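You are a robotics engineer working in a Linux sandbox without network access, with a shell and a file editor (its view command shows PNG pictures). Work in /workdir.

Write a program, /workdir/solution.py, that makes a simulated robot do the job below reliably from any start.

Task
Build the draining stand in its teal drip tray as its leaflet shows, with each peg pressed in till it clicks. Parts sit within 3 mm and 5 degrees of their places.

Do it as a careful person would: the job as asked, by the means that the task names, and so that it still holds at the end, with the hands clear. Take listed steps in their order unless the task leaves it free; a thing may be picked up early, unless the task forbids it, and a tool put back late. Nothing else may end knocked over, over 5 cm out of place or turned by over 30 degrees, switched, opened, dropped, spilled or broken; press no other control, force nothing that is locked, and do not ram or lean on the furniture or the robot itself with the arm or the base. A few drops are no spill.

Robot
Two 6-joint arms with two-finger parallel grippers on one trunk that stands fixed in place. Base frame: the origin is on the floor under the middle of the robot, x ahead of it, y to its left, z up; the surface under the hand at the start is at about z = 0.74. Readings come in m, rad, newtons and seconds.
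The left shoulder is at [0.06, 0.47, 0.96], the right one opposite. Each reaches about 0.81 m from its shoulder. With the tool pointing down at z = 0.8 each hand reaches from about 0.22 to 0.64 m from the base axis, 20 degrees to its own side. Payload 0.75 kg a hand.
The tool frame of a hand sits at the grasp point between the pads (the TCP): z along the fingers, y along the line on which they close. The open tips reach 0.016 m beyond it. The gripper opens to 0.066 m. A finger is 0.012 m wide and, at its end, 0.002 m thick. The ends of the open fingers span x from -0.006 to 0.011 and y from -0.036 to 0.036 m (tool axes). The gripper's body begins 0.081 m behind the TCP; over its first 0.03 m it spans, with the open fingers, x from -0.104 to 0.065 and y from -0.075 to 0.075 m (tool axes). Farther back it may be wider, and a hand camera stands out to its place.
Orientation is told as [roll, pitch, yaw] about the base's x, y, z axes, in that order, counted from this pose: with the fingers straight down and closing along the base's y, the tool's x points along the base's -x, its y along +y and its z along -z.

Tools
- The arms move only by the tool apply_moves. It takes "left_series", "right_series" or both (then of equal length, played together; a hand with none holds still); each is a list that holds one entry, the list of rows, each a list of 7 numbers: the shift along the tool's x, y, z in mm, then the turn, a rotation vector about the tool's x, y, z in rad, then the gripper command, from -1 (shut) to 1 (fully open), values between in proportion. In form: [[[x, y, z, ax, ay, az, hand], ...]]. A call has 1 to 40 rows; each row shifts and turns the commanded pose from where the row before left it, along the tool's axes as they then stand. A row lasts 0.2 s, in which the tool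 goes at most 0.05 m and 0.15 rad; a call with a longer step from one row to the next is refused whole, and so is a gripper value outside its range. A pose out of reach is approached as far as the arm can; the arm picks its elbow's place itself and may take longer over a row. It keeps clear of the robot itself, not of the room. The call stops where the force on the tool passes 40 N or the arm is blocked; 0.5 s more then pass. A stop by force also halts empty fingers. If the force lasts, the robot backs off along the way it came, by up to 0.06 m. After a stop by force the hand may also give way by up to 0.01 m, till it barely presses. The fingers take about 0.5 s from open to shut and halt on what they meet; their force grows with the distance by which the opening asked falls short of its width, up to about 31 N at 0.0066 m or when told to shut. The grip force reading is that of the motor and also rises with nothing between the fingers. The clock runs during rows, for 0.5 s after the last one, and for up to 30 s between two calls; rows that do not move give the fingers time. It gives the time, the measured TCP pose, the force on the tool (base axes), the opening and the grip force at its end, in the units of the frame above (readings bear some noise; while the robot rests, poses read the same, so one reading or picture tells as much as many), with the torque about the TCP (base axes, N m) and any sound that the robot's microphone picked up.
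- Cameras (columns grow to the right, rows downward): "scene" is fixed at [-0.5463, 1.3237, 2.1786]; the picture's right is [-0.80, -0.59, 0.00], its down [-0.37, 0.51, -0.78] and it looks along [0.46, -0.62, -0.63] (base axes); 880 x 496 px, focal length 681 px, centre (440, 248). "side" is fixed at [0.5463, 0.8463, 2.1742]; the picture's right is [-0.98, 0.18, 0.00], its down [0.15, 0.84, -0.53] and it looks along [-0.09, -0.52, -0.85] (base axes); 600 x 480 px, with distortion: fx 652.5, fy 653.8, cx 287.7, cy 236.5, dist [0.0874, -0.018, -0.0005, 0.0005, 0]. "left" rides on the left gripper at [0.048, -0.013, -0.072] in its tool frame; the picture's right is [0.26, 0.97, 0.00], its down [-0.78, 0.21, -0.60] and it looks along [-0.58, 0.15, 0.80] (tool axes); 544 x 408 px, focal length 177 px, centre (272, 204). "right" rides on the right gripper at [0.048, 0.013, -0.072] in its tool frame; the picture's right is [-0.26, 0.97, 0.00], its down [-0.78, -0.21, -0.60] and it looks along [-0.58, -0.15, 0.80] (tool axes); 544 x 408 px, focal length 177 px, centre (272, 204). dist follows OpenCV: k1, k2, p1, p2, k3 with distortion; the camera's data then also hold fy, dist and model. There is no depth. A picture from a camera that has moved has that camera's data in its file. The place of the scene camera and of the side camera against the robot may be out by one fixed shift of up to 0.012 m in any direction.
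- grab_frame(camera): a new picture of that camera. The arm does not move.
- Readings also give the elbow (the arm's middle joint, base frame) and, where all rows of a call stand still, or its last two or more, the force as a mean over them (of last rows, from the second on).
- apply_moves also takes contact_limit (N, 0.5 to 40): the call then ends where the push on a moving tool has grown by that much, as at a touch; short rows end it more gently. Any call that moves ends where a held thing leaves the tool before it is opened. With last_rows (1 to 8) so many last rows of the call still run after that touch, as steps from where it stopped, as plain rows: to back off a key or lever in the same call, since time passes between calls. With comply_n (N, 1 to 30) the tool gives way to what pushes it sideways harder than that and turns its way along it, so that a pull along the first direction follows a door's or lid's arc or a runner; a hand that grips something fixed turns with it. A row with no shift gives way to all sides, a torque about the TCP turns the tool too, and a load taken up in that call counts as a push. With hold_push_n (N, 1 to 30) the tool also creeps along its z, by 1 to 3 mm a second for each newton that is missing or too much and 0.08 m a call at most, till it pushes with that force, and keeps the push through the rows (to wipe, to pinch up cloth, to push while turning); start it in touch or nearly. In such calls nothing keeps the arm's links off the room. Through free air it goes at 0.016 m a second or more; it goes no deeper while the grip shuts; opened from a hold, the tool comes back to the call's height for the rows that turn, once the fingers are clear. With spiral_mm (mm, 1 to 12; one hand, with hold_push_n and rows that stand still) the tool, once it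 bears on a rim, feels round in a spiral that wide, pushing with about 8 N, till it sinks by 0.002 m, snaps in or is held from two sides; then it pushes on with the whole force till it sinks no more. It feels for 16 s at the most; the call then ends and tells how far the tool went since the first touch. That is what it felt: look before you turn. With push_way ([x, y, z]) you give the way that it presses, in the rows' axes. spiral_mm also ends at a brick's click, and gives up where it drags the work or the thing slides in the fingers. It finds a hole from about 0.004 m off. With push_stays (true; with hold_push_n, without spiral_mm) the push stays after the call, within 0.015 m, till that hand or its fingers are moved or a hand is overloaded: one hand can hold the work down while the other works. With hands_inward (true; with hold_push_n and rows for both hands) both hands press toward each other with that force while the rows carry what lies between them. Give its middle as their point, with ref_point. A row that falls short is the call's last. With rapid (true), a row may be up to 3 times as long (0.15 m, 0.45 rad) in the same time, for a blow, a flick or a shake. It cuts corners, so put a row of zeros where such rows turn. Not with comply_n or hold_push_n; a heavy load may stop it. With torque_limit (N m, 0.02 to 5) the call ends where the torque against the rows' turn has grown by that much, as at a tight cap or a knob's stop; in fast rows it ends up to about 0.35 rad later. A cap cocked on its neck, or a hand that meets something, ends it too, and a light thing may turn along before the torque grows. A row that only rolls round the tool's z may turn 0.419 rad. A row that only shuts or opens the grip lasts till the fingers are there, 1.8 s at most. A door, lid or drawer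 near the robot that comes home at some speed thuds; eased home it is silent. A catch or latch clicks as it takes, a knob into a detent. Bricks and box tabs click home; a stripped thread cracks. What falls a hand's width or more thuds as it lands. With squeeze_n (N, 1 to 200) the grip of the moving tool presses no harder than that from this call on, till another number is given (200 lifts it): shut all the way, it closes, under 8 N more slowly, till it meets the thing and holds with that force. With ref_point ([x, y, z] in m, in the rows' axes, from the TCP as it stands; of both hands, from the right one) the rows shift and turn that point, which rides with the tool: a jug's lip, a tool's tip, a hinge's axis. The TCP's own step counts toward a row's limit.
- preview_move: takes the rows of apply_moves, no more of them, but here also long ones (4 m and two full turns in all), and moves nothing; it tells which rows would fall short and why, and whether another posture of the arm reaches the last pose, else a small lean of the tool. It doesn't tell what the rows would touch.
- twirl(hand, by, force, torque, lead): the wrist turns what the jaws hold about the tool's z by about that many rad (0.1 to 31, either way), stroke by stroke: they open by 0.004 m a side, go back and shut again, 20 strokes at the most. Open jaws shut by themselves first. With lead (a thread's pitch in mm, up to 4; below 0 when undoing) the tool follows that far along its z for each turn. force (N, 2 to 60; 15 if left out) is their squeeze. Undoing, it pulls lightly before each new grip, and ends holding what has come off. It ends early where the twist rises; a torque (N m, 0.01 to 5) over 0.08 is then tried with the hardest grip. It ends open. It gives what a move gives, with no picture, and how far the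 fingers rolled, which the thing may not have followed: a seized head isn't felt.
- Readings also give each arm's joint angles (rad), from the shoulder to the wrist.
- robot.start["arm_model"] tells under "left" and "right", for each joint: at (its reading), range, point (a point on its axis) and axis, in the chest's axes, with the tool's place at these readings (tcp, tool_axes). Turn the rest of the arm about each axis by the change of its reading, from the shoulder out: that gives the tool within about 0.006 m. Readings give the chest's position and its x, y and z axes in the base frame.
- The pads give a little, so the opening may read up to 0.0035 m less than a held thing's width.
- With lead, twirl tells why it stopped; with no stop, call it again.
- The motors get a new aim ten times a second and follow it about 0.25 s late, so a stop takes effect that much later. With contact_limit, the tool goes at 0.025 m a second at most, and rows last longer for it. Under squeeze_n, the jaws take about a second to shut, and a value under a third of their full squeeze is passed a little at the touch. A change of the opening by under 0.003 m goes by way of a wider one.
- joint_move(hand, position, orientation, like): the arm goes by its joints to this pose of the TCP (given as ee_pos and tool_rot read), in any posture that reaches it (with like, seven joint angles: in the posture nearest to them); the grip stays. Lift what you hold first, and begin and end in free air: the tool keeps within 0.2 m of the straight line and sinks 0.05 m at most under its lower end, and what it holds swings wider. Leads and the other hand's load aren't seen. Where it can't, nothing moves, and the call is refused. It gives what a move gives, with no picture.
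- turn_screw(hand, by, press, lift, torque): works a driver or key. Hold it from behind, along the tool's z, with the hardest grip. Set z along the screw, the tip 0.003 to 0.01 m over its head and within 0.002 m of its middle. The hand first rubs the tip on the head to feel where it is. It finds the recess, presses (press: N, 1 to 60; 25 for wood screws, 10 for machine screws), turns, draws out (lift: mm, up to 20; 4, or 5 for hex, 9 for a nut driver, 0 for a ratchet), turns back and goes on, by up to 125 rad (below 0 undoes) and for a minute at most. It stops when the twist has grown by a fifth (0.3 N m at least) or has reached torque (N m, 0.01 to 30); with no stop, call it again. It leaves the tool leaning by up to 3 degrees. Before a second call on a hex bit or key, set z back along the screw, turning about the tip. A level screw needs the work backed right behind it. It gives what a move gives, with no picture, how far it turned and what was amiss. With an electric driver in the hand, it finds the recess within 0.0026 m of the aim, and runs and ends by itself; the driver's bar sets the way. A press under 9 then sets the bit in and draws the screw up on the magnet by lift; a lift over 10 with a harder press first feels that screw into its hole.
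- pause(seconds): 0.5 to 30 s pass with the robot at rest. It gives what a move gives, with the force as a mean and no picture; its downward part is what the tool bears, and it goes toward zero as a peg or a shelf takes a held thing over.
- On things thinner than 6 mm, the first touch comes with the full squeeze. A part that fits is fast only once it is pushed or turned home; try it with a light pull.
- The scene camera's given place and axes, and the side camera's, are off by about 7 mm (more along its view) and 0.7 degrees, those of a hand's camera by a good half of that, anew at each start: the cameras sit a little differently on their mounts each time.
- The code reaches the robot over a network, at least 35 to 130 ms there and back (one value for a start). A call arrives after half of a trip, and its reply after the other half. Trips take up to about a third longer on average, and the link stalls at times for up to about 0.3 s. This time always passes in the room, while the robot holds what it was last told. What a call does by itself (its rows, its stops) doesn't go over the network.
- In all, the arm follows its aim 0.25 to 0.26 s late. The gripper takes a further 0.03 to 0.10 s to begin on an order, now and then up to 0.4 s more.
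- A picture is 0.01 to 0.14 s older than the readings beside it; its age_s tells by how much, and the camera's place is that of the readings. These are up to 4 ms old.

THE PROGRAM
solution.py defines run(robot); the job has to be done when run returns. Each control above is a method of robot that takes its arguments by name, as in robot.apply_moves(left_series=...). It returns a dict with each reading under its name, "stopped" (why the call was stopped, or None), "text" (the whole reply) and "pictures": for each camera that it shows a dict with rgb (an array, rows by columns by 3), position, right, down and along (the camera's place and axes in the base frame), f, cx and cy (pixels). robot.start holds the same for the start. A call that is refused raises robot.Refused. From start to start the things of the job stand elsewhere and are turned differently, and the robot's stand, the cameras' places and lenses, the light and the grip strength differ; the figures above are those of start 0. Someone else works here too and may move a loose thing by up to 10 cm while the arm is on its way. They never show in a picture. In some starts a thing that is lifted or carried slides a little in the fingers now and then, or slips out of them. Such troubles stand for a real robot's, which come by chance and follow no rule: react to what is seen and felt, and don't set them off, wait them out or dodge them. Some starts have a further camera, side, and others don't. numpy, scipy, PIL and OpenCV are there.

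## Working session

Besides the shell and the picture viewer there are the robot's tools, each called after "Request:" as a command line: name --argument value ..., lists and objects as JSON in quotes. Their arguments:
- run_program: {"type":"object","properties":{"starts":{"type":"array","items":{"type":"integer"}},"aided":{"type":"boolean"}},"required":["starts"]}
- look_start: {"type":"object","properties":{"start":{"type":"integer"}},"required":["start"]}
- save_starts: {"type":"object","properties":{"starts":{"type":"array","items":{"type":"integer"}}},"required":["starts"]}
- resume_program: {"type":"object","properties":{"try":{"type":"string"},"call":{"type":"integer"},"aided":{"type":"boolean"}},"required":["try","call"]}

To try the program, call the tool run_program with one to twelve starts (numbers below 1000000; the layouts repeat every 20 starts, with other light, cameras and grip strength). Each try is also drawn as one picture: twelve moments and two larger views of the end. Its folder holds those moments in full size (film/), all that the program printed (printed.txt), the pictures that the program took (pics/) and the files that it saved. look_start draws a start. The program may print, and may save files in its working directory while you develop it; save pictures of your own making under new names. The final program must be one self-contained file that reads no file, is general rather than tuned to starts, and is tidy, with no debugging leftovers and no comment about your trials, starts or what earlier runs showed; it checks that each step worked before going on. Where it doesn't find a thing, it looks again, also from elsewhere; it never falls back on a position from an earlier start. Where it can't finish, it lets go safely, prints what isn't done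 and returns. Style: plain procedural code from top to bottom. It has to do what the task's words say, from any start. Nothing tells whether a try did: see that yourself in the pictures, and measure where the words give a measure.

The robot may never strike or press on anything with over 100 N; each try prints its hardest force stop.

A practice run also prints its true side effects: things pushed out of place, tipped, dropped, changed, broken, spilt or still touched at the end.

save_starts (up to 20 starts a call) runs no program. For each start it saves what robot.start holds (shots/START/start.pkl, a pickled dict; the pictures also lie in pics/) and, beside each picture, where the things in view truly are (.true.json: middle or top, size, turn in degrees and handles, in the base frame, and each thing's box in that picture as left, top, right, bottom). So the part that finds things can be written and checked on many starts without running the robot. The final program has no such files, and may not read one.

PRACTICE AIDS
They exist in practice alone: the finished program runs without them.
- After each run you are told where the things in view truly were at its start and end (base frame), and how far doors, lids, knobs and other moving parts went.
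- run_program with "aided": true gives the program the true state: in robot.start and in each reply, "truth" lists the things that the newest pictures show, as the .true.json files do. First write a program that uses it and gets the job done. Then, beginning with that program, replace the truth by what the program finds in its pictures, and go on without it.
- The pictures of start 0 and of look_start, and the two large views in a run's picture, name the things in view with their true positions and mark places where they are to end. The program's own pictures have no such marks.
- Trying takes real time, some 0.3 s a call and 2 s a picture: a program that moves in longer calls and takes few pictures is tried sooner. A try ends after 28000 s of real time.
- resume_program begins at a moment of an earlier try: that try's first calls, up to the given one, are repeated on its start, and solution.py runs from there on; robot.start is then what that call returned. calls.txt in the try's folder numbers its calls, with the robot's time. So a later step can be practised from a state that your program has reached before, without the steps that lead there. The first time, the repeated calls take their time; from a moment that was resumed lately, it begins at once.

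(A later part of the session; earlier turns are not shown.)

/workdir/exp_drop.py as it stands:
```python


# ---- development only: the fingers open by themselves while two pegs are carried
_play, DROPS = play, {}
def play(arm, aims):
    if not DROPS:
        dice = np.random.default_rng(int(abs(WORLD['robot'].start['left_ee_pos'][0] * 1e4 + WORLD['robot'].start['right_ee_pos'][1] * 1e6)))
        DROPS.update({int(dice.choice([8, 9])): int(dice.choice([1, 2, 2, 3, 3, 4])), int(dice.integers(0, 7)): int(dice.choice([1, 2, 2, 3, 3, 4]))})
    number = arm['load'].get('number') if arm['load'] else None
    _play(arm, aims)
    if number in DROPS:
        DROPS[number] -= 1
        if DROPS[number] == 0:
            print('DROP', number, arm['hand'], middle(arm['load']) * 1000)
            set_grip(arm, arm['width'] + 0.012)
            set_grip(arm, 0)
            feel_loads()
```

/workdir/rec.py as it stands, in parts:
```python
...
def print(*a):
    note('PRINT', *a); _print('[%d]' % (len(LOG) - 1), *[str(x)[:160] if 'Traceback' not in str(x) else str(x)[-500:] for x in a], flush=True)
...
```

Request:
run_program --starts '[120,121,122,123,124,125,126,132,133,135,136,139]' --aided true

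```text
start 120: the program ran to its end; ended at 1117 s after 439 calls; force stops 0; side effects: none; picture: runs/044_start120/film.png
truly, at the start (base frame, m): drip tray middle [0.436, -0.051, 0.747], turned -86.0 degrees; cross bearer middle [0.56, 0.228, 0.762], turned -18.0 degrees; cross bearer middle [0.534, 0.152, 0.762], turned 177.0 degrees; plate rail middle [0.46, 0.355, 0.761], turned 0.0 degrees; plate rail middle [0.516, 0.453, 0.753], turned 7.0 degrees; cup rail middle [0.46, 0.305, 0.761], turned 0.0 degrees; short peg middle [0.358, -0.33, 0.793], turned -97.0 degrees; short peg middle [0.352, -0.375, 0.793], turned -97.0 degrees; short peg middle [0.405, -0.335, 0.793], turned -97.0 degrees; short peg middle [0.4, -0.381, 0.793], turned -97.0 degrees; short peg middle [0.453, -0.341, 0.793], turned -97.0 degrees; short peg middle [0.448, -0.386, 0.793], turned -97.0 degrees; short peg middle [0.501, -0.346, 0.793], turned -97.0 degrees; short peg middle [0.495, -0.392, 0.793], turned -97.0 degrees; long peg middle [0.548, -0.352, 0.818], turned -97.0 degrees; long peg middle [0.543, -0.398, 0.818], turned -97.0 degrees
truly, at the end (base frame, m): drip tray middle [0.436, -0.051, 0.747], turned -86.0 degrees; cross bearer middle [0.428, 0.053, 0.759], turned 4.0 degrees; cross bearer middle [0.444, -0.156, 0.759], turned 4.0 degrees; plate rail middle [0.374, -0.056, 0.77], turned 94.0 degrees; plate rail middle [0.436, -0.052, 0.77], turned 94.0 degrees; cup rail middle [0.498, -0.047, 0.77], turned -86.0 degrees; short peg middle [0.358, -0.33, 0.793], turned -97.0 degrees; short peg middle [0.352, -0.375, 0.793], turned -97.0 degrees; short peg middle [0.405, -0.335, 0.793], turned -97.0 degrees; short peg middle [0.4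, -0.381, 0.793], turned -97.0 degrees; short peg middle [0.453, -0.341, 0.793], turned -97.0 degrees; short peg middle [0.448, -0.386, 0.793], turned -97.0 degrees; short peg middle [0.501, -0.346, 0.793], turned -97.0 degrees; short peg middle [0.495, -0.392, 0.793], turned -97.0 degrees; long peg middle [0.593, -0.058, 0.747], turned -13.0 degrees; long peg middle [0.501, -0.097, 0.84], turned -47.0 degrees
[334] DROP 8 right [ 502.  -104.   887.9]
[336] Setback: the long peg has slipped out of the fingers
[364] Setback: the long peg is not where it was
[388] Setback: no hand can bring a long peg to its place
[417] Setback: no hand can bring a long peg to its place
[419] Setback: no hand can bring a long peg to its place
[421] Setback: no hand can bring a long peg to its place
[423] Setback: no hand can bring a long peg to its place
[425] Setback: no hand can bring a long peg to its place
[427] Setback: no hand can bring a long peg to its place
[429] Setback: no hand can bring a long peg to its place
[431] Setback: no hand can bring a long peg to its place
[433] Setback: no hand can bring a long peg to its place
[435] Setback: no hand can bring a long peg to its place
[437] Setback: no hand can bring a long peg to its place
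[439] Setback: no hand can bring a long peg to its place
[439] CAPPED [5, 7, 8, 9, 10, 11, 12, 13, 14]
[440] sim 1117 cpu 198 wall 1810 calls 441 pictures 149

start 121: the program ran to its end; ended at 1271 s after 496 calls; force stops 0; side effects: none; picture: runs/044_start121/film.png
truly, at the start (base frame, m): drip tray middle [0.399, -0.001, 0.747], turned 93.0 degrees; cross bearer middle [0.435, 0.245, 0.762], turned 4.0 degrees; cross bearer middle [0.554, -0.019, 0.754], turned 86.0 degrees; plate rail middle [0.463, 0.456, 0.75], turned 14.0 degrees; plate rail middle [0.431, 0.295, 0.761], turned 4.0 degrees; cup rail middle [0.428, 0.345, 0.761], turned 4.0 degrees; short peg middle [0.318, -0.262, 0.793], turned -106.0 degrees; short peg middle [0.305, -0.306, 0.793], turned -106.0 degrees; short peg middle [0.364, -0.275, 0.793], turned -106.0 degrees; short peg middle [0.351, -0.32, 0.793], turned -106.0 degrees; short peg middle [0.41, -0.289, 0.793], turned -106.0 degrees; short peg middle [0.397, -0.333, 0.793], turned -106.0 degrees; short peg middle [0.456, -0.302, 0.793], turned -106.0 degrees; short peg middle [0.444, -0.346, 0.793], turned -106.0 degrees; long peg middle [0.502, -0.316, 0.818], turned -106.0 degrees; long peg middle [0.49, -0.36, 0.818], turned -106.0 degrees
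truly, at the end (base frame, m): drip tray middle [0.401, -0.001, 0.747], turned 93.0 degrees; cross bearer middle [0.396, 0.103, 0.759], turned -177.0 degrees; cross bearer middle [0.406, -0.106, 0.759], turned 3.0 degrees; plate rail middle [0.401, -0.002, 0.77], turned 93.0 degrees; plate rail middle [0.34, -0.004, 0.77], turned 93.0 degrees; cup rail middle [0.464, 0.001, 0.77], turned 93.0 degrees; short peg middle [0.318, -0.262, 0.793], turned -106.0 degrees; short peg middle [0.305, -0.306, 0.793], turned -106.0 degrees; short peg middle [0.364, -0.275, 0.793], turned -106.0 degrees; short peg middle [0.351, -0.32, 0.793], turned -106.0 degrees; short peg middle [0.41, -0.289, 0.793], turned -106.0 degrees; short peg middle [0.397, -0.333, 0.793], turned -106.0 degrees; short peg middle [0.456, -0.302, 0.793], turned -106.0 degrees; short peg middle [0.443, -0.346, 0.793], turned -106.0 degrees; long peg middle [0.574, -0.035, 0.746], turned -25.0 degrees; long peg middle [0.46, 0.05, 0.84], turned -46.0 degrees
[98] REPLY ['stopped in row 13 (left hand): the held thing left the tool; the commanded pose is now the measured one']
[98] Setback: the left arm was stopped: stopped in row 13 (left hand): the held thing left the tool; the commanded pose is now the measured one
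[98] Setback: the bearer has slipped out of the fingers
[339] DROP 8 right [466.9 -51.7 887.1]
[341] Setback: the long peg has slipped out of the fingers
[365] Setback: the long peg is not found
[404] Setback: the long peg is not found
[477] Setback: no hand can bring a long peg to its place
[480] Setback: no hand can bring a long peg to its place
[482] Setback: no hand can bring a long peg to its place
[484] Setback: no hand can bring a long peg to its place
[486] Setback: no hand can bring a long peg to its place
[488] Setback: no hand can bring a long peg to its place
[490] Setback: no hand can bring a long peg to its place
[492] Setback: no hand can bring a long peg to its place
[494] Setback: no hand can bring a long peg to its place
[496] Setback: no hand can bring a long peg to its place
[496] CAPPED [6, 7, 8, 9, 10, 11, 12, 13, 14]
[497] sim 1271 cpu 283 wall 2068 calls 498 pictures 175

start 122: the program ran to its end; ended at 1102 s after 425 calls; force stops 0; side effects: none; picture: runs/044_start122/film.png
truly, at the start (base frame, m): drip tray middle [0.475, -0.016, 0.747], turned -84.0 degrees; cross bearer middle [0.314, 0.073, 0.754], turned -96.0 degrees; cross bearer middle [0.455, 0.214, 0.762], turned -3.0 degrees; plate rail middle [0.505, 0.442, 0.759], turned -169.0 degrees; plate rail middle [0.46, 0.314, 0.761], turned -3.0 degrees; cup rail middle [0.462, 0.363, 0.761], turned -3.0 degrees; short peg middle [0.35, -0.279, 0.793], turned -82.0 degrees; short peg middle [0.357, -0.324, 0.793], turned -82.0 degrees; short peg middle [0.398, -0.272, 0.793], turned -82.0 degrees; short peg middle [0.405, -0.317, 0.793], turned -82.0 degrees; short peg middle [0.445, -0.265, 0.793], turned -82.0 degrees; short peg middle [0.452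, -0.31, 0.793], turned -82.0 degrees; short peg middle [0.493, -0.258, 0.793], turned -82.0 degrees; short peg middle [0.5, -0.303, 0.793], turned -82.0 degrees; long peg middle [0.54, -0.251, 0.818], turned -82.0 degrees; long peg middle [0.547, -0.296, 0.818], turned -82.0 degrees
truly, at the end (base frame, m): drip tray middle [0.475, -0.015, 0.747], turned -84.0 degrees; cross bearer middle [0.486, -0.119, 0.759], turned -174.0 degrees; cross bearer middle [0.464, 0.09, 0.759], turned 6.0 degrees; plate rail middle [0.475, -0.014, 0.77], turned -84.0 degrees; plate rail middle [0.413, -0.021, 0.77], turned 96.0 degrees; cup rail middle [0.537, -0.007, 0.77], turned 96.0 degrees; short peg middle [0.35, -0.279, 0.793], turned -82.0 degrees; short peg middle [0.357, -0.324, 0.793], turned -82.0 degrees; short peg middle [0.398, -0.272, 0.793], turned -82.0 degrees; short peg middle [0.405, -0.317, 0.793], turned -82.0 degrees; short peg middle [0.445, -0.265, 0.793], turned -82.0 degrees; short peg middle [0.452, -0.31, 0.793], turned -82.0 degrees; short peg middle [0.493, -0.258, 0.793], turned -82.0 degrees; short peg middle [0.5, -0.303, 0.793], turned -82.0 degrees; long peg middle [0.543, -0.058, 0.839], turned -47.0 degrees; long peg middle [0.632, -0.127, 0.747], turned -5.0 degrees
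[329] DROP 9 right [623.6 -30.2 981. ]
[330] REPLY ['heard: thud']
[331] Setback: the long peg has slipped out of the fingers
[353] Setback: the long peg is not found
[392] Setback: the long peg is not found
[414] Setback: no hand can bring a long peg to its place
[415] Setback: no hand can bring a long peg to its place
[416] Setback: no hand can bring a long peg to its place
[417] Setback: no hand can bring a long peg to its place
[418] Setback: no hand can bring a long peg to its place
[419] Setback: no hand can bring a long peg to its place
[420] Setback: no hand can bring a long peg to its place
[421] Setback: no hand can bring a long peg to its place
[422] Setback: no hand can bring a long peg to its place
[423] Setback: no hand can bring a long peg to its place
[424] Setback: no hand can bring a long peg to its place
[425] Setback: no hand can bring a long peg to its place
[425] CAPPED [5, 7, 8, 9, 10, 11, 12, 13, 14]
[426] sim 1102 cpu 205 wall 1669 calls 427 pictures 153

start 123: the program ran to its end; ended at 2058 s after 862 calls; force stops 0; side effects: none; picture: runs/044_start123/film.png
truly, at the start (base frame, m): drip tray middle [0.459, -0.1, 0.747], turned -23.0 degrees; cross bearer middle [0.433, 0.188, 0.762], turned 3.0 degrees; cross bearer middle [0.436, 0.138, 0.762], turned 3.0 degrees; plate rail middle [0.491, 0.423, 0.753], turned -166.0 degrees; plate rail middle [0.43, 0.238, 0.761], turned 3.0 degrees; cup rail middle [0.427, 0.288, 0.761], turned 3.0 degrees; short peg middle [0.36, -0.366, 0.793], turned -88.0 degrees; short peg middle [0.362, -0.412, 0.793], turned -88.0 degrees; short peg middle [0.408, -0.364, 0.793], turned -88.0 degrees; short peg middle [0.41, -0.41, 0.793], turned -88.0 degrees; short peg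 middle [0.456, -0.362, 0.793], turned -88.0 degrees; short peg middle [0.458, -0.408, 0.793], turned -88.0 degrees; short peg middle [0.504, -0.36, 0.793], turned -88.0 degrees; short peg middle [0.506, -0.406, 0.793], turned -88.0 degrees; long peg middle [0.552, -0.358, 0.818], turned -88.0 degrees; long peg middle [0.554, -0.404, 0.818], turned -88.0 degrees
truly, at the end (base frame, m): drip tray middle [0.458, -0.103, 0.747], turned -23.0 degrees; cross bearer middle [0.555, -0.144, 0.759], turned -113.0 degrees; cross bearer middle [0.361, -0.063, 0.759], turned -113.0 degrees; plate rail middle [0.458, -0.104, 0.77], turned -23.0 degrees; plate rail middle [0.434, -0.161, 0.77], turned 157.0 degrees; cup rail middle [0.482, -0.047, 0.77], turned 157.0 degrees; short peg middle [0.397, -0.078, 0.814], turned 71.0 degrees; short peg middle [0.438, -0.095, 0.815], turned 85.0 degrees; short peg middle [0.478, -0.113, 0.815], turned 86.0 degrees; short peg middle [0.519, -0.13, 0.814], turned 71.0 degrees; short peg middle [0.494, -0.187, 0.816], turned -3.0 degrees; short peg middle [0.454, -0.169, 0.815], turned 4.0 degrees; short peg middle [0.414, -0.152, 0.814], turned 138.0 degrees; short peg middle [0.373, -0.136, 0.815], turned -131.0 degrees; long peg middle [0.528, -0.066, 0.839], turned -12.0 degrees; long peg middle [0.436, -0.027, 0.84], turned -77.0 degrees
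[346] DROP 8 right [ 548.3 -360.5  866.7]
[348] Setback: the long peg has slipped out of the fingers
[722] DROP 6 right [ 391.5 -178.6  917. ]
[723] REPLY ['heard: thud']
[724] Setback: the short peg has slipped out of the fingers
[739] Setback: the short peg is not found
[778] Setback: the short peg is not found
[861] The stand is built, and every peg has clicked.
[863] sim 2058 cpu 284 wall 3063 calls 864 pictures 256

start 124: the program ran to its end; ended at 2900 s after 1215 calls; force stops 0; side effects: drain peg9 is still touched; picture: runs/044_start124/film.png
truly, at the start (base frame, m): drip tray middle [0.499, -0.094, 0.747], turned -86.0 degrees; cross bearer middle [0.46, 0.155, 0.762], turned 0.0 degrees; cross bearer middle [0.308, -0.07, 0.754], turned -76.0 degrees; plate rail middle [0.439, 0.4, 0.757], turned 46.0 degrees; plate rail middle [0.46, 0.205, 0.761], turned 0.0 degrees; cup rail middle [0.46, 0.255, 0.761], turned 0.0 degrees; short peg middle [0.358, -0.329, 0.793], turned -98.0 degrees; short peg middle [0.352, -0.375, 0.793], turned -98.0 degrees; short peg middle [0.406, -0.335, 0.793], turned -98.0 degrees; short peg middle [0.399, -0.381, 0.793], turned -98.0 degrees; short peg middle [0.453, -0.342, 0.793], turned -98.0 degrees; short peg middle [0.447, -0.387, 0.793], turned -98.0 degrees; short peg middle [0.501, -0.348, 0.793], turned -98.0 degrees; short peg middle [0.495, -0.394, 0.793], turned -98.0 degrees; long peg middle [0.548, -0.355, 0.818], turned -98.0 degrees; long peg middle [0.542, -0.4, 0.818], turned -98.0 degrees
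truly, at the end (base frame, m): drip tray middle [0.499, -0.093, 0.747], turned -86.0 degrees; cross bearer middle [0.491, 0.012, 0.759], turned 5.0 degrees; cross bearer middle [0.508, -0.197, 0.759], turned 5.0 degrees; plate rail middle [0.438, -0.097, 0.77], turned 95.0 degrees; plate rail middle [0.5, -0.092, 0.77], turned -85.0 degrees; cup rail middle [0.561, -0.087, 0.77], turned -85.0 degrees; short peg middle [0.358, -0.329, 0.793], turned -98.0 degrees; short peg middle [0.352, -0.375, 0.793], turned -98.0 degrees; short peg middle [0.406, -0.335, 0.793], turned -98.0 degrees; short peg middle [0.399, -0.381, 0.793], turned -98.0 degrees; short peg middle [0.453, -0.342, 0.793], turned -98.0 degrees; short peg middle [0.447, -0.387, 0.793], turned -98.0 degrees; short peg middle [0.501, -0.348, 0.793], turned -98.0 degrees; short peg middle [0.495, -0.394, 0.793], turned -98.0 degrees; long peg middle [0.557, -0.037, 0.839], turned -23.0 degrees; long peg middle [0.56, -0.141, 0.864], turned 77.0 degrees
[94] Setback: the bearer is not where it was
[417] DROP 9 right [ 549.  -147.2  919.5]
[419] Setback: the long peg has slipped out of the fingers
[442] Setback: the long peg is not found
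[481] Setback: the long peg is not found
[1215] CAPPED [6, 7, 8, 9, 10, 11, 12, 13, 14]
[1216] sim 2900 cpu 327 wall 4175 calls 1217 pictures 338

start 125: the program ran to its end; ended at 1875 s after 714 calls; force stops 0; side effects: none; picture: runs/044_start125/film.png
truly, at the start (base frame, m): drip tray middle [0.437, -0.074, 0.747], turned -70.0 degrees; cross bearer middle [0.46, 0.205, 0.762], turned 0.0 degrees; cross bearer middle [0.46, 0.155, 0.762], turned 0.0 degrees; plate rail middle [0.429, 0.442, 0.753], turned 7.0 degrees; plate rail middle [0.46, 0.255, 0.761], turned 0.0 degrees; cup rail middle [0.561, 0.317, 0.761], turned -176.0 degrees; short peg middle [0.362, -0.336, 0.793], turned -93.0 degrees; short peg middle [0.36, -0.382, 0.793], turned -93.0 degrees; short peg middle [0.41, -0.338, 0.793], turned -93.0 degrees; short peg middle [0.408, -0.384, 0.793], turned -93.0 degrees; short peg middle [0.458, -0.34, 0.793], turned -93.0 degrees; short peg middle [0.456, -0.386, 0.793], turned -93.0 degrees; short peg middle [0.506, -0.342, 0.793], turned -93.0 degrees; short peg middle [0.504, -0.388, 0.793], turned -93.0 degrees; long peg middle [0.554, -0.345, 0.818], turned -93.0 degrees; long peg middle [0.552, -0.39, 0.818], turned -93.0 degrees
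truly, at the end (base frame, m): drip tray middle [0.438, -0.076, 0.747], turned -70.0 degrees; cross bearer middle [0.402, 0.022, 0.759], turned 20.0 degrees; cross bearer middle [0.473, -0.175, 0.759], turned -160.0 degrees; plate rail middle [0.437, -0.076, 0.77], turned 110.0 degrees; plate rail middle [0.379, -0.097, 0.77], turned 110.0 degrees; cup rail middle [0.496, -0.056, 0.77], turned 110.0 degrees; short peg middle [0.393, -0.055, 0.752], turned -172.0 degrees; short peg middle [0.443, -0.098, 0.815], turned 158.0 degrees; short peg middle [0.429, -0.056, 0.815], turned -8.0 degrees; short peg middle [0.408, -0.384, 0.793], turned -92.0 degrees; short peg middle [0.458, -0.34, 0.793], turned -92.0 degrees; short peg middle [0.456, -0.386, 0.793], turned -92.0 degrees; short peg middle [0.506, -0.342, 0.793], turned -92.0 degrees; short peg middle [0.504, -0.388, 0.793], turned -92.0 degrees; long peg middle [0.512, -0.103, 0.839], turned -33.0 degrees; long peg middle [0.478, -0.009, 0.84], turned -103.0 degrees
[345] DROP 9 right [ 549.8 -391.9  869.1]
[347] Setback: the long peg has slipped out of the fingers
[403] DROP 0 right [ 447.2 -153.1  892.1]
[405] Setback: the short peg has slipped out of the fingers
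[420] Setback: the short peg is not found
[460] Setback: the short peg is not found
[475] Setback: the short peg is not found
[490] Setback: the short peg is not found
[529] Setback: the short peg is not found
[607] Setback: the short peg cannot be brought to its place
[609] Setback: the short peg cannot be brought to its place
[613] Setback: the short peg cannot be brought to its place
[616] Setback: the short peg cannot be brought to its place
[617] Setback: the short peg cannot be brought to its place
[696] Setback: the short peg is not where it was
[712] Setback: no hand can bring a short peg to its place
[714] Setback: no hand can bring a short peg to its place
[714] CAPPED [7, 10, 11, 12, 13, 14]
[715] sim 1874 cpu 602 wall 3078 calls 716 pictures 246

start 126: the program ran to its end; ended at 1047 s after 438 calls; force stops 0; side effects: none; picture: runs/044_start126/film.png
truly, at the start (base frame, m): drip tray middle [0.461, -0.086, 0.747], turned -88.0 degrees; cross bearer middle [0.431, 0.191, 0.762], turned -1.0 degrees; cross bearer middle [0.29, 0.043, 0.758], turned 84.0 degrees; plate rail middle [0.433, 0.341, 0.761], turned -1.0 degrees; plate rail middle [0.5, 0.264, 0.761], turned -164.0 degrees; cup rail middle [0.455, 0.456, 0.753], turned 5.0 degrees; short peg middle [0.363, -0.329, 0.793], turned -90.0 degrees; short peg middle [0.363, -0.375, 0.793], turned -90.0 degrees; short peg middle [0.411, -0.329, 0.793], turned -90.0 degrees; short peg middle [0.411, -0.375, 0.793], turned -90.0 degrees; short peg middle [0.459, -0.33, 0.793], turned -90.0 degrees; short peg middle [0.459, -0.376, 0.793], turned -90.0 degrees; short peg middle [0.507, -0.33, 0.793], turned -90.0 degrees; short peg middle [0.507, -0.376, 0.793],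 turned -90.0 degrees; long peg middle [0.555, -0.33, 0.818], turned -90.0 degrees; long peg middle [0.555, -0.376, 0.818], turned -90.0 degrees
truly, at the end (base frame, m): drip tray middle [0.461, -0.086, 0.747], turned -88.0 degrees; cross bearer middle [0.456, 0.019, 0.759], turned -178.0 degrees; cross bearer middle [0.464, -0.191, 0.759], turned 2.0 degrees; plate rail middle [0.398, -0.088, 0.77], turned 92.0 degrees; plate rail middle [0.46, -0.086, 0.77], turned 92.0 degrees; cup rail middle [0.522, -0.084, 0.77], turned 92.0 degrees; short peg middle [0.363, -0.329, 0.793], turned -90.0 degrees; short peg middle [0.363, -0.375, 0.793], turned -90.0 degrees; short peg middle [0.411, -0.329, 0.793], turned -90.0 degrees; short peg middle [0.411, -0.375, 0.793], turned -90.0 degrees; short peg middle [0.459, -0.33, 0.793], turned -90.0 degrees; short peg middle [0.459, -0.376, 0.793], turned -90.0 degrees; short peg middle [0.507, -0.33, 0.793], turned -90.0 degrees; short peg middle [0.507, -0.376, 0.793], turned -90.0 degrees; long peg middle [0.607, -0.112, 0.752], turned -34.0 degrees; long peg middle [0.52, -0.035, 0.84], turned -112.0 degrees
[325] DROP 8 right [ 515.6 -137.8  889.1]
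[327] Setback: the long peg has slipped out of the fingers
[350] Setback: no hand can bring a long peg to its place
[351] Setback: no hand can bring a long peg to its place
[415] Setback: no hand can bring a long peg to its place
[418] Setback: no hand can bring a long peg to its place
[420] Setback: no hand can bring a long peg to its place
[422] Setback: no hand can bring a long peg to its place
[424] Setback: no hand can bring a long peg to its place
[426] Setback: no hand can bring a long peg to its place
[428] Setback: no hand can bring a long peg to its place
[430] Setback: no hand can bring a long peg to its place
[432] Setback: no hand can bring a long peg to its place
[434] Setback: no hand can bring a long peg to its place
[436] Setback: no hand can bring a long peg to its place
[438] Setback: no hand can bring a long peg to its place
[438] CAPPED [6, 7, 8, 9, 10, 11, 12, 13, 14]
[439] sim 1047 cpu 151 wall 1465 calls 440 pictures 141

start 132: the program ran to its end; ended at 2091 s after 876 calls; force stops 0; side effects: none; picture: runs/044_start132/film.png
truly, at the start (base frame, m): drip tray middle [0.535, -0.038, 0.747], turned -74.0 degrees; cross bearer middle [0.347, 0.156, 0.754], turned -83.0 degrees; cross bearer middle [0.537, 0.176, 0.762], turned 0.0 degrees; plate rail middle [0.536, 0.376, 0.761], turned 0.0 degrees; plate rail middle [0.537, 0.276, 0.761], turned 0.0 degrees; cup rail middle [0.525, 0.337, 0.761], turned 0.0 degrees; short peg middle [0.401, -0.288, 0.793], turned -85.0 degrees; short peg middle [0.405, -0.334, 0.793], turned -85.0 degrees; short peg middle [0.449, -0.284, 0.793], turned -85.0 degrees; short peg middle [0.453, -0.33, 0.793], turned -85.0 degrees; short peg middle [0.497, -0.28, 0.793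], turned -85.0 degrees; short peg middle [0.5, -0.326, 0.793], turned -85.0 degrees; short peg middle [0.544, -0.276, 0.793], turned -85.0 degrees; short peg middle [0.548, -0.322, 0.793], turned -85.0 degrees; long peg middle [0.592, -0.272, 0.818], turned -85.0 degrees; long peg middle [0.596, -0.318, 0.818], turned -85.0 degrees
truly, at the end (base frame, m): drip tray middle [0.534, -0.037, 0.747], turned -73.0 degrees; cross bearer middle [0.564, -0.139, 0.759], turned 17.0 degrees; cross bearer middle [0.504, 0.063, 0.759], turned 17.0 degrees; plate rail middle [0.534, -0.038, 0.77], turned -74.0 degrees; plate rail middle [0.474, -0.056, 0.77], turned -73.0 degrees; cup rail middle [0.594, -0.021, 0.77], turned 107.0 degrees; short peg middle [0.515, 0.025, 0.816], turned 15.0 degrees; short peg middle [0.528, -0.017, 0.814], turned 16.0 degrees; short peg middle [0.54, -0.059, 0.814], turned 13.0 degrees; short peg middle [0.552, -0.101, 0.814], turned 17.0 degrees; short peg middle [0.455, 0.007, 0.814], turned 12.0 degrees; short peg middle [0.5, -0.007, 0.789], turned -52.0 degrees; short peg middle [0.481, -0.077, 0.814], turned -50.0 degrees; short peg middle [0.492, -0.121, 0.815], turned -69.0 degrees; long peg middle [0.608, -0.069, 0.84], turned -40.0 degrees; long peg middle [0.579, 0.027, 0.839], turned 20.0 degrees
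[382] DROP 9 right [559.7 -29.9 948.7]
[383] REPLY ['heard: thud']
[384] Setback: the long peg has slipped out of the fingers
[411] Setback: the long peg is not where it was
[427] Setback: the long peg is not found
[716] DROP 5 right [466.2 -33.6 833. ]
[718] Setback: the short peg has slipped out of the fingers
[743] Setback: the short peg is not where it was
[759] Setback: the short peg is not found
[827] Setback: no hand can bring a short peg to its place
[829] Setback: no hand can bring a short peg to its place
[831] Setback: no hand can bring a short peg to its place
[865] Setback: no hand can bring a short peg to its place
[868] Setback: no hand can bring a short peg to its place
[870] Setback: no hand can bring a short peg to its place
[872] Setback: no hand can bring a short peg to its place
[874] Setback: no hand can bring a short peg to its place
[876] Setback: no hand can bring a short peg to its place
[876] CAPPED [12]
[877] sim 2091 cpu 364 wall 3213 calls 878 pictures 278

start 133: the program ran to its end; ended at 2035 s after 859 calls; force stops 0; side effects: none; picture: runs/044_start133/film.png
truly, at the start (base frame, m): drip tray middle [0.459, -0.043, 0.747], turned -101.0 degrees; cross bearer middle [0.519, 0.248, 0.762], turned 15.0 degrees; cross bearer middle [0.531, 0.199, 0.762], turned 15.0 degrees; plate rail middle [0.459, 0.421, 0.759], turned 4.0 degrees; plate rail middle [0.506, 0.296, 0.761], turned 15.0 degrees; cup rail middle [0.493, 0.345, 0.761], turned 15.0 degrees; short peg middle [0.404, -0.299, 0.793], turned -84.0 degrees; short peg middle [0.409, -0.345, 0.793], turned -84.0 degrees; short peg middle [0.452, -0.294, 0.793], turned -84.0 degrees; short peg middle [0.457, -0.339, 0.793], turned -84.0 degrees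; short peg middle [0.5, -0.288, 0.793], turned -84.0 degrees; short peg middle [0.505, -0.334, 0.793], turned -84.0 degrees; short peg middle [0.548, -0.283, 0.793], turned -84.0 degrees; short peg middle [0.553, -0.329, 0.793], turned -84.0 degrees; long peg middle [0.595, -0.278, 0.818], turned -84.0 degrees; long peg middle [0.6, -0.324, 0.818], turned -84.0 degrees
truly, at the end (base frame, m): drip tray middle [0.458, -0.044, 0.747], turned -101.0 degrees; cross bearer middle [0.477, 0.059, 0.759], turned -11.0 degrees; cross bearer middle [0.438, -0.147, 0.759], turned 169.0 degrees; plate rail middle [0.397, -0.032, 0.77], turned 79.0 degrees; plate rail middle [0.457, -0.044, 0.77], turned -101.0 degrees; cup rail middle [0.518, -0.056, 0.77], turned -101.0 degrees; short peg middle [0.47, 0.021, 0.814], turned 3.0 degrees; short peg middle [0.461, -0.023, 0.815], turned 8.0 degrees; short peg middle [0.453, -0.066, 0.815], turned -1.0 degrees; short peg middle [0.473, -0.099, 0.754], turned -178.0 degrees; short peg middle [0.384, -0.097, 0.815], turned -35.0 degrees; short peg middle [0.392, -0.054, 0.815], turned -21.0 degrees; short peg middle [0.4, -0.01, 0.815], turned 158.0 degrees; short peg middle [0.408, 0.031, 0.815], turned -120.0 degrees; long peg middle [0.528, -0.007, 0.84], turned -36.0 degrees; long peg middle [0.509, -0.105, 0.84], turned -106.0 degrees
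[341] DROP 8 right [513.5 -98.5 889. ]
[343] Setback: the long peg has slipped out of the fingers
[402] Setback: the way is beyond the left arm
[677] DROP 3 right [ 448.4 -107.8  833.4]
[679] Setback: the short peg has slipped out of the fingers
[701] Setback: no hand can bring a short peg to its place
[702] Setback: no hand can bring a short peg to its place
[733] Setback: no hand can bring a short peg to its place
[736] Setback: no hand can bring a short peg to its place
[738] Setback: no hand can bring a short peg to its place
[769] Setback: no hand can bring a short peg to its place
[771] Setback: no hand can bring a short peg to its place
[773] Setback: no hand can bring a short peg to its place
[808] Setback: no hand can bring a short peg to its place
[810] Setback: no hand can bring a short peg to its place
[812] Setback: no hand can bring a short peg to its place
[859] Setback: no hand can bring a short peg to its place
[859] CAPPED [10]
[860] sim 2035 cpu 253 wall 3152 calls 861 pictures 249

start 135: the program ran to its end; ended at 2073 s after 762 calls; force stops 0; side effects: none; picture: runs/044_start135/film.png
truly, at the start (base frame, m): drip tray middle [0.467, -0.065, 0.747], turned -90.0 degrees; cross bearer middle [0.387, 0.187, 0.762], turned -3.0 degrees; cross bearer middle [0.296, 0.057, 0.758], turned -102.0 degrees; plate rail middle [0.427, 0.412, 0.758], turned 32.0 degrees; plate rail middle [0.457, 0.242, 0.761], turned -1.0 degrees; cup rail middle [0.458, 0.292, 0.761], turned -1.0 degrees; short peg middle [0.358, -0.283, 0.793], turned -90.0 degrees; short peg middle [0.358, -0.329, 0.793], turned -90.0 degrees; short peg middle [0.406, -0.283, 0.793], turned -90.0 degrees; short peg middle [0.406, -0.329, 0.793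], turned -90.0 degrees; short peg middle [0.454, -0.283, 0.793], turned -90.0 degrees; short peg middle [0.454, -0.329, 0.793], turned -90.0 degrees; short peg middle [0.502, -0.283, 0.793], turned -90.0 degrees; short peg middle [0.502, -0.329, 0.793], turned -90.0 degrees; long peg middle [0.55, -0.283, 0.818], turned -90.0 degrees; long peg middle [0.55, -0.329, 0.818], turned -90.0 degrees
truly, at the end (base frame, m): drip tray middle [0.467, -0.064, 0.747], turned -90.0 degrees; cross bearer middle [0.467, 0.042, 0.759], turned 0.0 degrees; cross bearer middle [0.468, -0.168, 0.759], turned -180.0 degrees; plate rail middle [0.406, -0.063, 0.77], turned 90.0 degrees; plate rail middle [0.468, -0.063, 0.77], turned -90.0 degrees; cup rail middle [0.53, -0.063, 0.77], turned 90.0 degrees; short peg middle [0.358, -0.283, 0.793], turned -90.0 degrees; short peg middle [0.358, -0.329, 0.793], turned -90.0 degrees; short peg middle [0.406, -0.283, 0.793], turned -90.0 degrees; short peg middle [0.406, -0.329, 0.793], turned -90.0 degrees; short peg middle [0.454, -0.283, 0.793], turned -90.0 degrees; short peg middle [0.454, -0.329, 0.793], turned -90.0 degrees; short peg middle [0.502, -0.283, 0.793], turned -90.0 degrees; short peg middle [0.502, -0.329, 0.793], turned -90.0 degrees; long peg middle [0.545, -0.06, 0.752], turned 1.0 degrees; long peg middle [0.528, -0.016, 0.84], turned -71.0 degrees
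[93] Setback: the bearer is not where it was
[357] DROP 8 right [ 532.3 -107.4  888.6]
[359] Setback: the long peg has slipped out of the fingers
[386] Setback: the long peg is not where it was
[406] Setback: the long peg is not found
[446] Setback: the long peg is not found
[534] Setback: the long peg is not where it was
[560] Setback: the long peg is not where it was
[577] Setback: the long peg is not found
[617] Setback: the long peg is not found
[633] Setback: the long peg is not found
[649] Setback: the long peg is not found
[689] Setback: the long peg is not found
[705] Setback: the long peg is not found
[721] Setback: the long peg is not found
[762] Setback: the long peg is not found
[762] CAPPED [6, 7, 8, 9, 10, 11, 12, 13, 14]
[763] sim 2073 cpu 654 wall 3267 calls 764 pictures 294

start 136: the program ran to its end; ended at 2629 s after 1057 calls; force stops 0; side effects: none; picture: runs/044_start136/film.png
truly, at the start (base frame, m): drip tray middle [0.447, -0.051, 0.747], turned 123.0 degrees; cross bearer middle [0.427, 0.263, 0.762], turned -5.0 degrees; cross bearer middle [0.422, 0.213, 0.762], turned -5.0 degrees; plate rail middle [0.409, 0.477, 0.758], turned 24.0 degrees; plate rail middle [0.431, 0.313, 0.761], turned -5.0 degrees; cup rail middle [0.436, 0.363, 0.761], turned -5.0 degrees; short peg middle [0.358, -0.313, 0.793], turned -88.0 degrees; short peg middle [0.36, -0.359, 0.793], turned -88.0 degrees; short peg middle [0.406, -0.311, 0.793], turned -88.0 degrees; short peg middle [0.408, -0.357, 0.793], turned -88.0 degrees; short peg middle [0.454, -0.31, 0.793], turned -88.0 degrees; short peg middle [0.456, -0.356, 0.793], turned -88.0 degrees; short peg middle [0.502, -0.308, 0.793], turned -88.0 degrees; short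 peg middle [0.504, -0.354, 0.793], turned -88.0 degrees; long peg middle [0.55, -0.307, 0.818], turned -88.0 degrees; long peg middle [0.552, -0.353, 0.818], turned -88.0 degrees
truly, at the end (base frame, m): drip tray middle [0.447, -0.051, 0.747], turned 123.0 degrees; cross bearer middle [0.503, -0.139, 0.759], turned -147.0 degrees; cross bearer middle [0.389, 0.037, 0.759], turned 33.0 degrees; plate rail middle [0.446, -0.051, 0.77], turned 123.0 degrees; plate rail middle [0.394, -0.085, 0.77], turned 123.0 degrees; cup rail middle [0.498, -0.018, 0.77], turned 123.0 degrees; short peg middle [0.482, -0.107, 0.814], turned -9.0 degrees; short peg middle [0.458, -0.07, 0.815], turned -10.0 degrees; short peg middle [0.434, -0.033, 0.815], turned -15.0 degrees; short peg middle [0.408, -0.136, 0.754], turned 31.0 degrees; short peg middle [0.43, -0.141, 0.815], turned 44.0 degrees; short peg middle [0.405, -0.104, 0.815], turned -20.0 degrees; short peg middle [0.502, -0.308, 0.793], turned -88.0 degrees; short peg middle [0.504, -0.354, 0.793], turned -88.0 degrees; long peg middle [0.525, -0.06, 0.84], turned 168.0 degrees; long peg middle [0.471, 0.024, 0.84], turned -9.0 degrees
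[350] DROP 8 right [515.1 -68.9 919.7]
[352] Setback: the long peg has slipped out of the fingers
[384] Setback: the long peg is not where it was
[651] Setback: the way is beyond the right arm
[658] Setback: the long peg is not where it was
[672] Setback: the long peg is not where it was
[684] Setback: the long peg is not where it was
[904] DROP 3 right [340.7 -98.6 944.6]
[905] REPLY ['heard: thud']
[906] Setback: the short peg has slipped out of the fingers
[930] Setback: the short peg is not where it was
[946] Setback: the short peg is not found
[1016] Setback: no hand can bring a short peg to its place
[1018] Setback: no hand can bring a short peg to its place
[1020] Setback: no hand can bring a short peg to its place
[1053] Setback: no hand can bring a short peg to its place
[1055] Setback: no hand can bring a short peg to its place
[1057] Setback: no hand can bring a short peg to its place
[1057] CAPPED [7, 11, 12]
[1058] sim 2628 cpu 429 wall 3984 calls 1059 pictures 325

start 139: the program ran to its end; ended at 2903 s after 1175 calls; force stops 0; side effects: drain peg9 is still touched; picture: runs/044_start139/film.png
truly, at the start (base frame, m): drip tray middle [0.5, -0.067, 0.747], turned 81.0 degrees; cross bearer middle [0.402, 0.201, 0.762], turned -176.0 degrees; cross bearer middle [0.427, 0.142, 0.762], turned -180.0 degrees; plate rail middle [0.482, 0.344, 0.761], turned -3.0 degrees; plate rail middle [0.477, 0.244, 0.761], turned -3.0 degrees; cup rail middle [0.522, 0.439, 0.753], turned -170.0 degrees; short peg middle [0.368, -0.29, 0.793], turned -93.0 degrees; short peg middle [0.366, -0.336, 0.793], turned -93.0 degrees; short peg middle [0.416, -0.292, 0.793], turned -93.0 degrees; short peg middle [0.414, -0.338, 0.793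], turned -93.0 degrees; short peg middle [0.464, -0.294, 0.793], turned -93.0 degrees; short peg middle [0.461, -0.34, 0.793], turned -93.0 degrees; short peg middle [0.512, -0.297, 0.793], turned -93.0 degrees; short peg middle [0.509, -0.343, 0.793], turned -93.0 degrees; long peg middle [0.56, -0.299, 0.818], turned -93.0 degrees; long peg middle [0.557, -0.345, 0.818], turned -93.0 degrees
truly, at the end (base frame, m): drip tray middle [0.5, -0.066, 0.747], turned 81.0 degrees; cross bearer middle [0.485, -0.169, 0.759], turned -9.0 degrees; cross bearer middle [0.517, 0.038, 0.759], turned 171.0 degrees; plate rail middle [0.501, -0.066, 0.77], turned -99.0 degrees; plate rail middle [0.44, -0.056, 0.77], turned -99.0 degrees; cup rail middle [0.562, -0.075, 0.77], turned 81.0 degrees; short peg middle [0.368, -0.29, 0.793], turned -93.0 degrees; short peg middle [0.366, -0.336, 0.793], turned -93.0 degrees; short peg middle [0.416, -0.292, 0.793], turned -93.0 degrees; short peg middle [0.414, -0.338, 0.793], turned -93.0 degrees; short peg middle [0.464, -0.294, 0.793], turned -93.0 degrees; short peg middle [0.462, -0.34, 0.793], turned -93.0 degrees; short peg middle [0.512, -0.297, 0.793], turned -93.0 degrees; short peg middle [0.509, -0.343, 0.793], turned -93.0 degrees; long peg middle [0.58, 0.043, 0.789], turned 172.0 degrees; long peg middle [0.553, -0.122, 0.861], turned 48.0 degrees
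[346] DROP 8 right [ 552.9 -131.4  889.1]
[348] Setback: the long peg has slipped out of the fingers
[384] Setback: the tray is not where it was
[429] Setback: the tray is not where it was
[449] Setback: the tray is not where it was
[516] Setback: the tray is not where it was
[536] Setback: the tray is not where it was
[555] Setback: the tray is not where it was
[574] Setback: the tray is not where it was
[595] Setback: the tray is not where it was
[687] REPLY ['heard: thud']
[982] Setback: the long peg is not where it was
[1007] Setback: the long peg is not found
[1175] CAPPED [6, 7, 8, 9, 10, 11, 12, 13, 14]
[1176] sim 2903 cpu 307 wall 4374 calls 1177 pictures 355
```

```bash
cd /workdir
grep -v "press \|supports\|^\[[0-9]*\] stand\|rod\|^\[[0-9]*\] load\|^\[[0-9]*\] part" runs/044_start124/notes.txt | awk -F'[][]' '$2>=410 && $2<=760' | cut -c1-170
```

```text
[413] miss [-0.3 -0.8 -0.2  4.2 -0.9  4.8]
[414] closed 11.7 of 13.0
[416] BRING 6 right cost 0.14 direct
[417] PRINT DROP 9 right [ 549.  -147.2  919.5]
[419] PRINT Setback: the long peg has slipped out of the fingers
[442] PRINT Setback: the long peg is not found
[481] PRINT Setback: the long peg is not found
[504] FOUND long peg [ 576.2 -146.   790.7] met 0.74 up [10.  -0.   0.1]
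[504] PLAN long peg 9 right cost 1.47 handovers 0
[511] miss [-1.8 -0.9 -0.2  3.  -0.6  3. ]
[512] closed 11.7 of 13.0
[514] BRING 6 right cost 0.62 direct
[530] HEIGHT [1.3 0.7 0.2] tilt [1.3 2.9] F -0.9 click False
[535] HEIGHT [-0.4  2.2 -0. ] tilt [  8.4 -14.7] F 0.75 click False
[535] PEG 9 slot 6 level -0.03 click False
[537] DRAW rise 7.64 stays 0.9 70 hangs 0.23 82 8.48
[538] BRING 6 right cost 0.69 direct
[553] HEIGHT [ 9.2  1.  -1.6] tilt [-57.9  -3.9] F 0.8 click False
[558] HEIGHT [ 8.3  1.8 -1.4] tilt [-81.2 -21.1] F 1.49 click False
[558] PEG 9 slot 6 level -1.45 click False
[560] DRAW rise 8.05 stays 0.93 96 hangs 0.35 101 8.09
[561] BRING 6 right cost 0.29 direct
[576] HEIGHT [ 8.4  4.7 -0.4] tilt [-47.1 -23. ] F -0.51 click False
[581] HEIGHT [ 9.1  5.3 -0.3] tilt [-69.8 -35.8] F -0.85 click False
[581] PEG 9 slot 6 level -0.3 click False
[583] DRAW rise 9.97 stays 0.98 157 hangs 0.34 167 9.38
[584] BRING 6 right cost 0.17 direct
[600] HEIGHT [ 4.6 -0.9  0.2] tilt [12.2 -6.2] F -0.89 click False
[605] HEIGHT [ 2.9 -0.1 -3.4] tilt [ 25.2 -41.2] F 0.15 click False
[605] PEG 9 slot 6 level -1.96 click False
[607] DRAW rise 9.5 stays 0.96 100 hangs 0.35 104 7.91
[608] BRING 6 right cost 0.4 direct
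[623] HEIGHT [ 5.1  1.8 -1.3] tilt [-36.  -20.3] F -0.18 click False
[628] HEIGHT [ 5.4  2.7 -1.2] tilt [-43.  -35.8] F -1.09 click False
[628] PEG 9 slot 6 level -1.18 click False
[630] DRAW rise 8.57 stays 0.95 165 hangs 0.25 176 10.14
[631] BRING 6 right cost 0.34 direct
[646] HEIGHT [ 7.8  6.1 -0.5] tilt [-41.7 -25.2] F -0.65 click False
[651] HEIGHT [ 9.5  5.8 -0.9] tilt [-87.5 -45.9] F 0.15 click False
[651] PEG 9 slot 6 level inf click False
[664] HEIGHT [-0.9 -1.6 -4.2] tilt [-0.6 -0.8] F -2.45 click False
[667] HEIGHT [-0.5 -1.4 -5.5] tilt [-10.9  -6.2] F 0.21 click False
[667] PEG 9 slot 6 level -5.55 click False
[669] DRAW rise 9.99 stays 0.98 157 hangs 0.29 163 9.75
[670] BRING 6 right cost 0.46 direct
[684] HEIGHT [ 1.4  2.4 -3.4] tilt [ -2.9 -10. ] F -1.54 click False
[687] HEIGHT [ 0.5  0.8 -6.3] tilt [-6.9 -7.5] F 0.55 click False
[687] PEG 9 slot 6 level -6.29 click False
[689] DRAW rise 10.2 stays 0.96 158 hangs 0.38 164 8.65
[690] BRING 6 right cost 0.39 direct
[703] HEIGHT [ 1.2 -1.6 -5.5] tilt [-12.5   6.3] F -1.55 click False
[705] HEIGHT [ 3.1 -1.8 -9.6] tilt [-26.3   5.5] F -1.93 click False
[705] PEG 9 slot 6 level inf click False
[719] HEIGHT [ 0.6 -1.4 -5.1] tilt [-8.4  2.6] F -1.42 click False
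[721] HEIGHT [ 1.9 -2.1 -5.1] tilt [-14.9   5.4] F -2.33 click False
[721] PEG 9 slot 6 level -5.06 click False
[723] DRAW rise 10.86 stays 0.97 131 hangs 0.31 143 11.06
[724] BRING 6 right cost 0.62 direct
[737] HEIGHT [-0.  -1.  -4.4] tilt [5.  7.2] F -1.72 click False
[740] HEIGHT [ -7.1  -7.  -14.4] tilt [25.1 27.2] F -1.0 click False
[740] PEG 9 slot 6 level inf click False
[755] HEIGHT [-2.1 -2.9 -6.5] tilt [-3.2  5. ] F -1.46 click False
[757] HEIGHT [-1.5 -2.7 -6.4] tilt [-9.3  2.9] F -2.24 click False
[757] PEG 9 slot 6 level -6.43 click False
[759] DRAW rise 10.83 stays 0.97 157 hangs 0.31 166 10.93
[760] BRING 6 right cost 0.21 direct
```

```bash
cd /workdir && python3 - <<'E'
import cv2,glob,numpy as np
print(sorted(glob.glob('runs/044_start120/film/*')))
E
```

```text
['runs/044_start120/film/00_0s.png', 'runs/044_start120/film/01_39s.png', 'runs/044_start120/film/02_71s.png', 'runs/044_start120/film/03_113s.png', 'runs/044_start120/film/04_172s.png', 'runs/044_start120/film/05_269s.png', 'runs/044_start120/film/06_345s.png', 'runs/044_start120/film/07_489s.png', 'runs/044_start120/film/08_681s.png', 'runs/044_start120/film/09_890s.png', 'runs/044_start120/film/10_990s.png', 'runs/044_start120/film/11_1117s.png']
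```

```bash
cd /workdir && python3 - <<'E'
import cv2,glob,numpy as np
im=cv2.imread('runs/044_start120/film.png');print(im.shape)
im=cv2.imread(sorted(glob.glob('runs/044_start120/film/*'))[-1]);print(im.shape)
E
cat sh.py; sed -n 60,100p dev.py
```

```text
(1000, 1280, 3)
(400, 640, 3)
from dev import *
# sh.py RUN cols scale calls... [:x0,y0,x1,y1]
L=load(sys.argv[1]);crop=None;cs=[]
for a in sys.argv[4:]:
    if a[0]==':': crop=list(map(int,a[1:].split(',')))
    else: cs.append(int(a))
sheet([shown(L,c,float(sys.argv[3]),crop) for c in cs],int(sys.argv[2]),labels=cs)
    for f in glob.glob(f'/workdir/shots/{s%20}/pics/*.true.json'):
        for t in json.load(open(f))['things']: th[(t['name'],tuple(t['centre']))]=t
    return list(th.values())
SURVEYS=['008_start0','008_start1','008_start2']+['010_start%d'%s for s in (24,29,31,32,33,34,35)]
def note(*a): print(*a)

def state_at(L,i):
    b=L[i][1]['blob'];arms,world=pickle.loads(zlib.decompress(b) if b[0]==0x78 else b);ARMS.update(arms);WORLD.update(world)
def view_at(L,i):
    state_at(L,i);c=L[i][1]['camera'];return make_view(L[i][2]['pictures'][c],ARMS.get(c))
def shown(L,i,sc=2,crop=None,after=True):
    v=view_at(L,i)
    if after: state_at(L,i+1)
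    th=WORLD['things']
    return draw(v,[t for t in th if t['kind'] in ('tray',*BARS,*PEGS)],th,sc,crop=crop)
```

View /workdir/runs/044_start120/film.png

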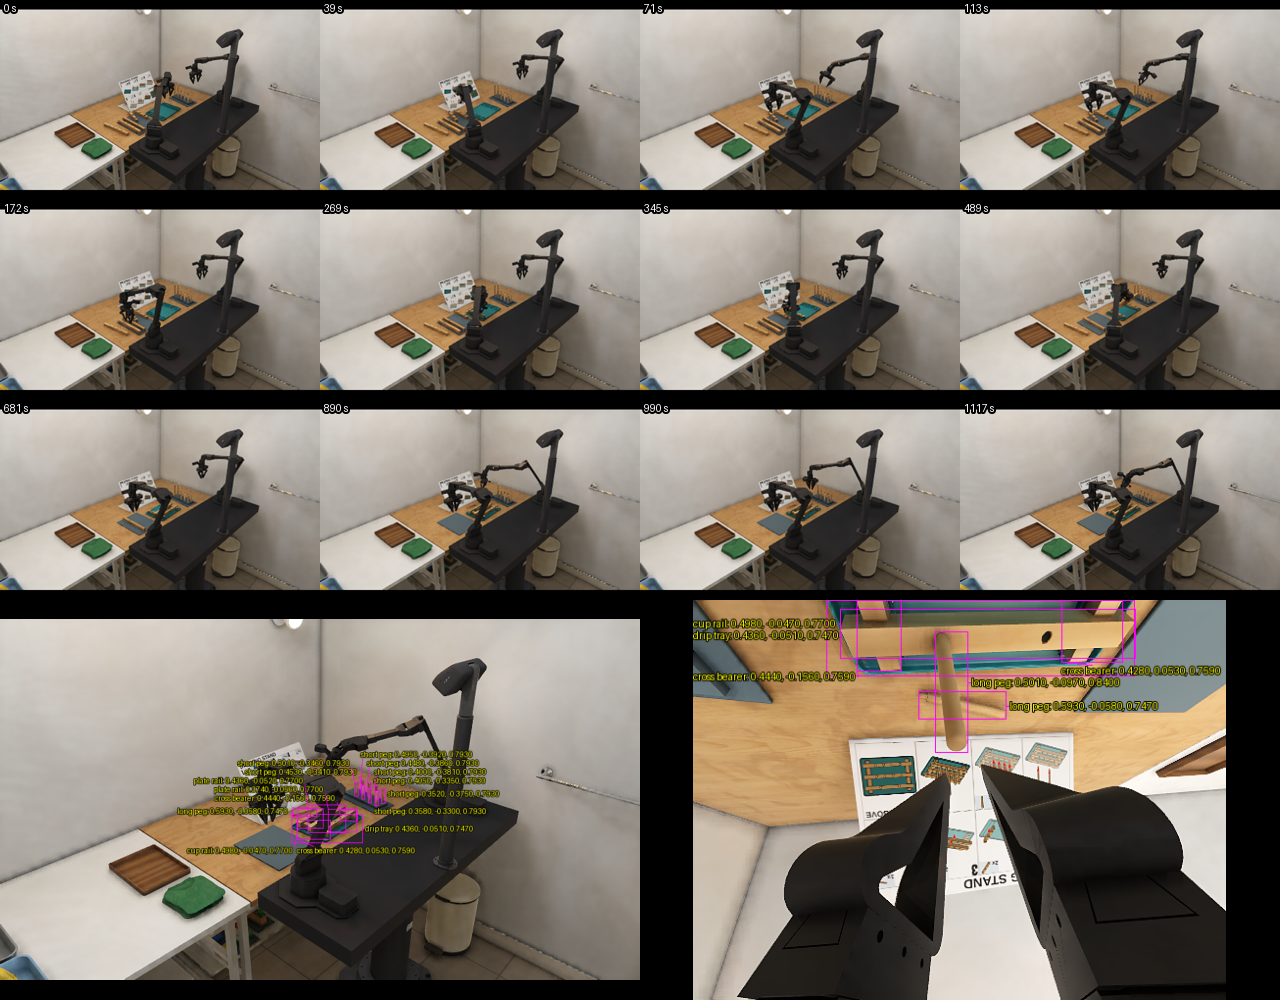

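```bash
cd /workdir && for d in runs/03[6-9]_* runs/04*; do n=$(grep -h "slipped\|thud" $d/printed.txt 2>/dev/null | cut -c1-60 | tr '\n' ';'); p=$(grep -c "^\[[0-9]*\] PEG" $d/notes.txt 2>/dev/null); echo "$d pegs=$p $n"; done | cut -c1-260
```

```text
runs/036_start0 pegs= 
runs/037_start0 pegs= 
runs/038_start0 pegs= 
runs/039_start0 pegs= 
runs/040_start0 pegs= 
runs/041_start0 pegs=15 
runs/042_start41 pegs=17 
runs/042_start42 pegs=15 [153] Setback: the plate rail has slipped out of the fingers;[180] Setback: the plate rail has slipped out of the fingers;
runs/042_start44 pegs=18 
runs/042_start46 pegs=11 
runs/042_start49 pegs=15 
runs/042_start50 pegs=12 
runs/042_start52 pegs=20 
runs/042_start53 pegs=17 
runs/042_start55 pegs=17 
runs/042_start57 pegs=0 [130] Setback: the bearer has slipped out of the fingers;
runs/042_start58 pegs=3 
runs/042_start59 pegs=23 
runs/043_start60 pegs=11 
runs/043_start63 pegs=12 
runs/043_start65 pegs=0 
runs/043_start67 pegs=12 [476] Setback: the plate rail has slipped out of the fingers;
runs/043_start68 pegs=14 
runs/043_start69 pegs=17 
runs/043_start70 pegs=11 
runs/043_start71 pegs=14 
runs/043_start74 pegs=13 
runs/043_start76 pegs=11 
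runs/043_start77 pegs=15 
runs/043_start78 pegs=11 
runs/044_start120 pegs=1 [336] Setback: the long peg has slipped out of the fingers;
runs/044_start121 pegs=2 [98] Setback: the bearer has slipped out of the fingers;[341] Setback: the long peg has slipped out of the fingers;
runs/044_start122 pegs=1 [330] REPLY ['heard: thud'];[331] Setback: the long peg has slipped out of the fingers;
runs/044_start123 pegs=13 [348] Setback: the long peg has slipped out of the fingers;[723] REPLY ['heard: thud'];[724] Setback: the short peg has slipped out of the fingers;
runs/044_start124 pegs=40 [419] Setback: the long peg has slipped out of the fingers;
runs/044_start125 pegs=5 [347] Setback: the long peg has slipped out of the fingers;[405] Setback: the short peg has slipped out of the fingers;
runs/044_start126 pegs=3 [327] Setback: the long peg has slipped out of the fingers;
runs/044_start132 pegs=12 [383] REPLY ['heard: thud'];[384] Setback: the long peg has slipped out of the fingers;[718] Setback: the short peg has slipped out of the fingers;
runs/044_start133 pegs=19 [343] Setback: the long peg has slipped out of the fingers;[679] Setback: the short peg has slipped out of the fingers;
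runs/044_start135 pegs=3 [359] Setback: the long peg has slipped out of the fingers;
runs/044_start136 pegs=24 [352] Setback: the long peg has slipped out of the fingers;[905] REPLY ['heard: thud'];[906] Setback: the short peg has slipped out of the fingers;
runs/044_start139 pegs=24 [348] Setback: the long peg has slipped out of the fingers;[687] REPLY ['heard: thud'];
```

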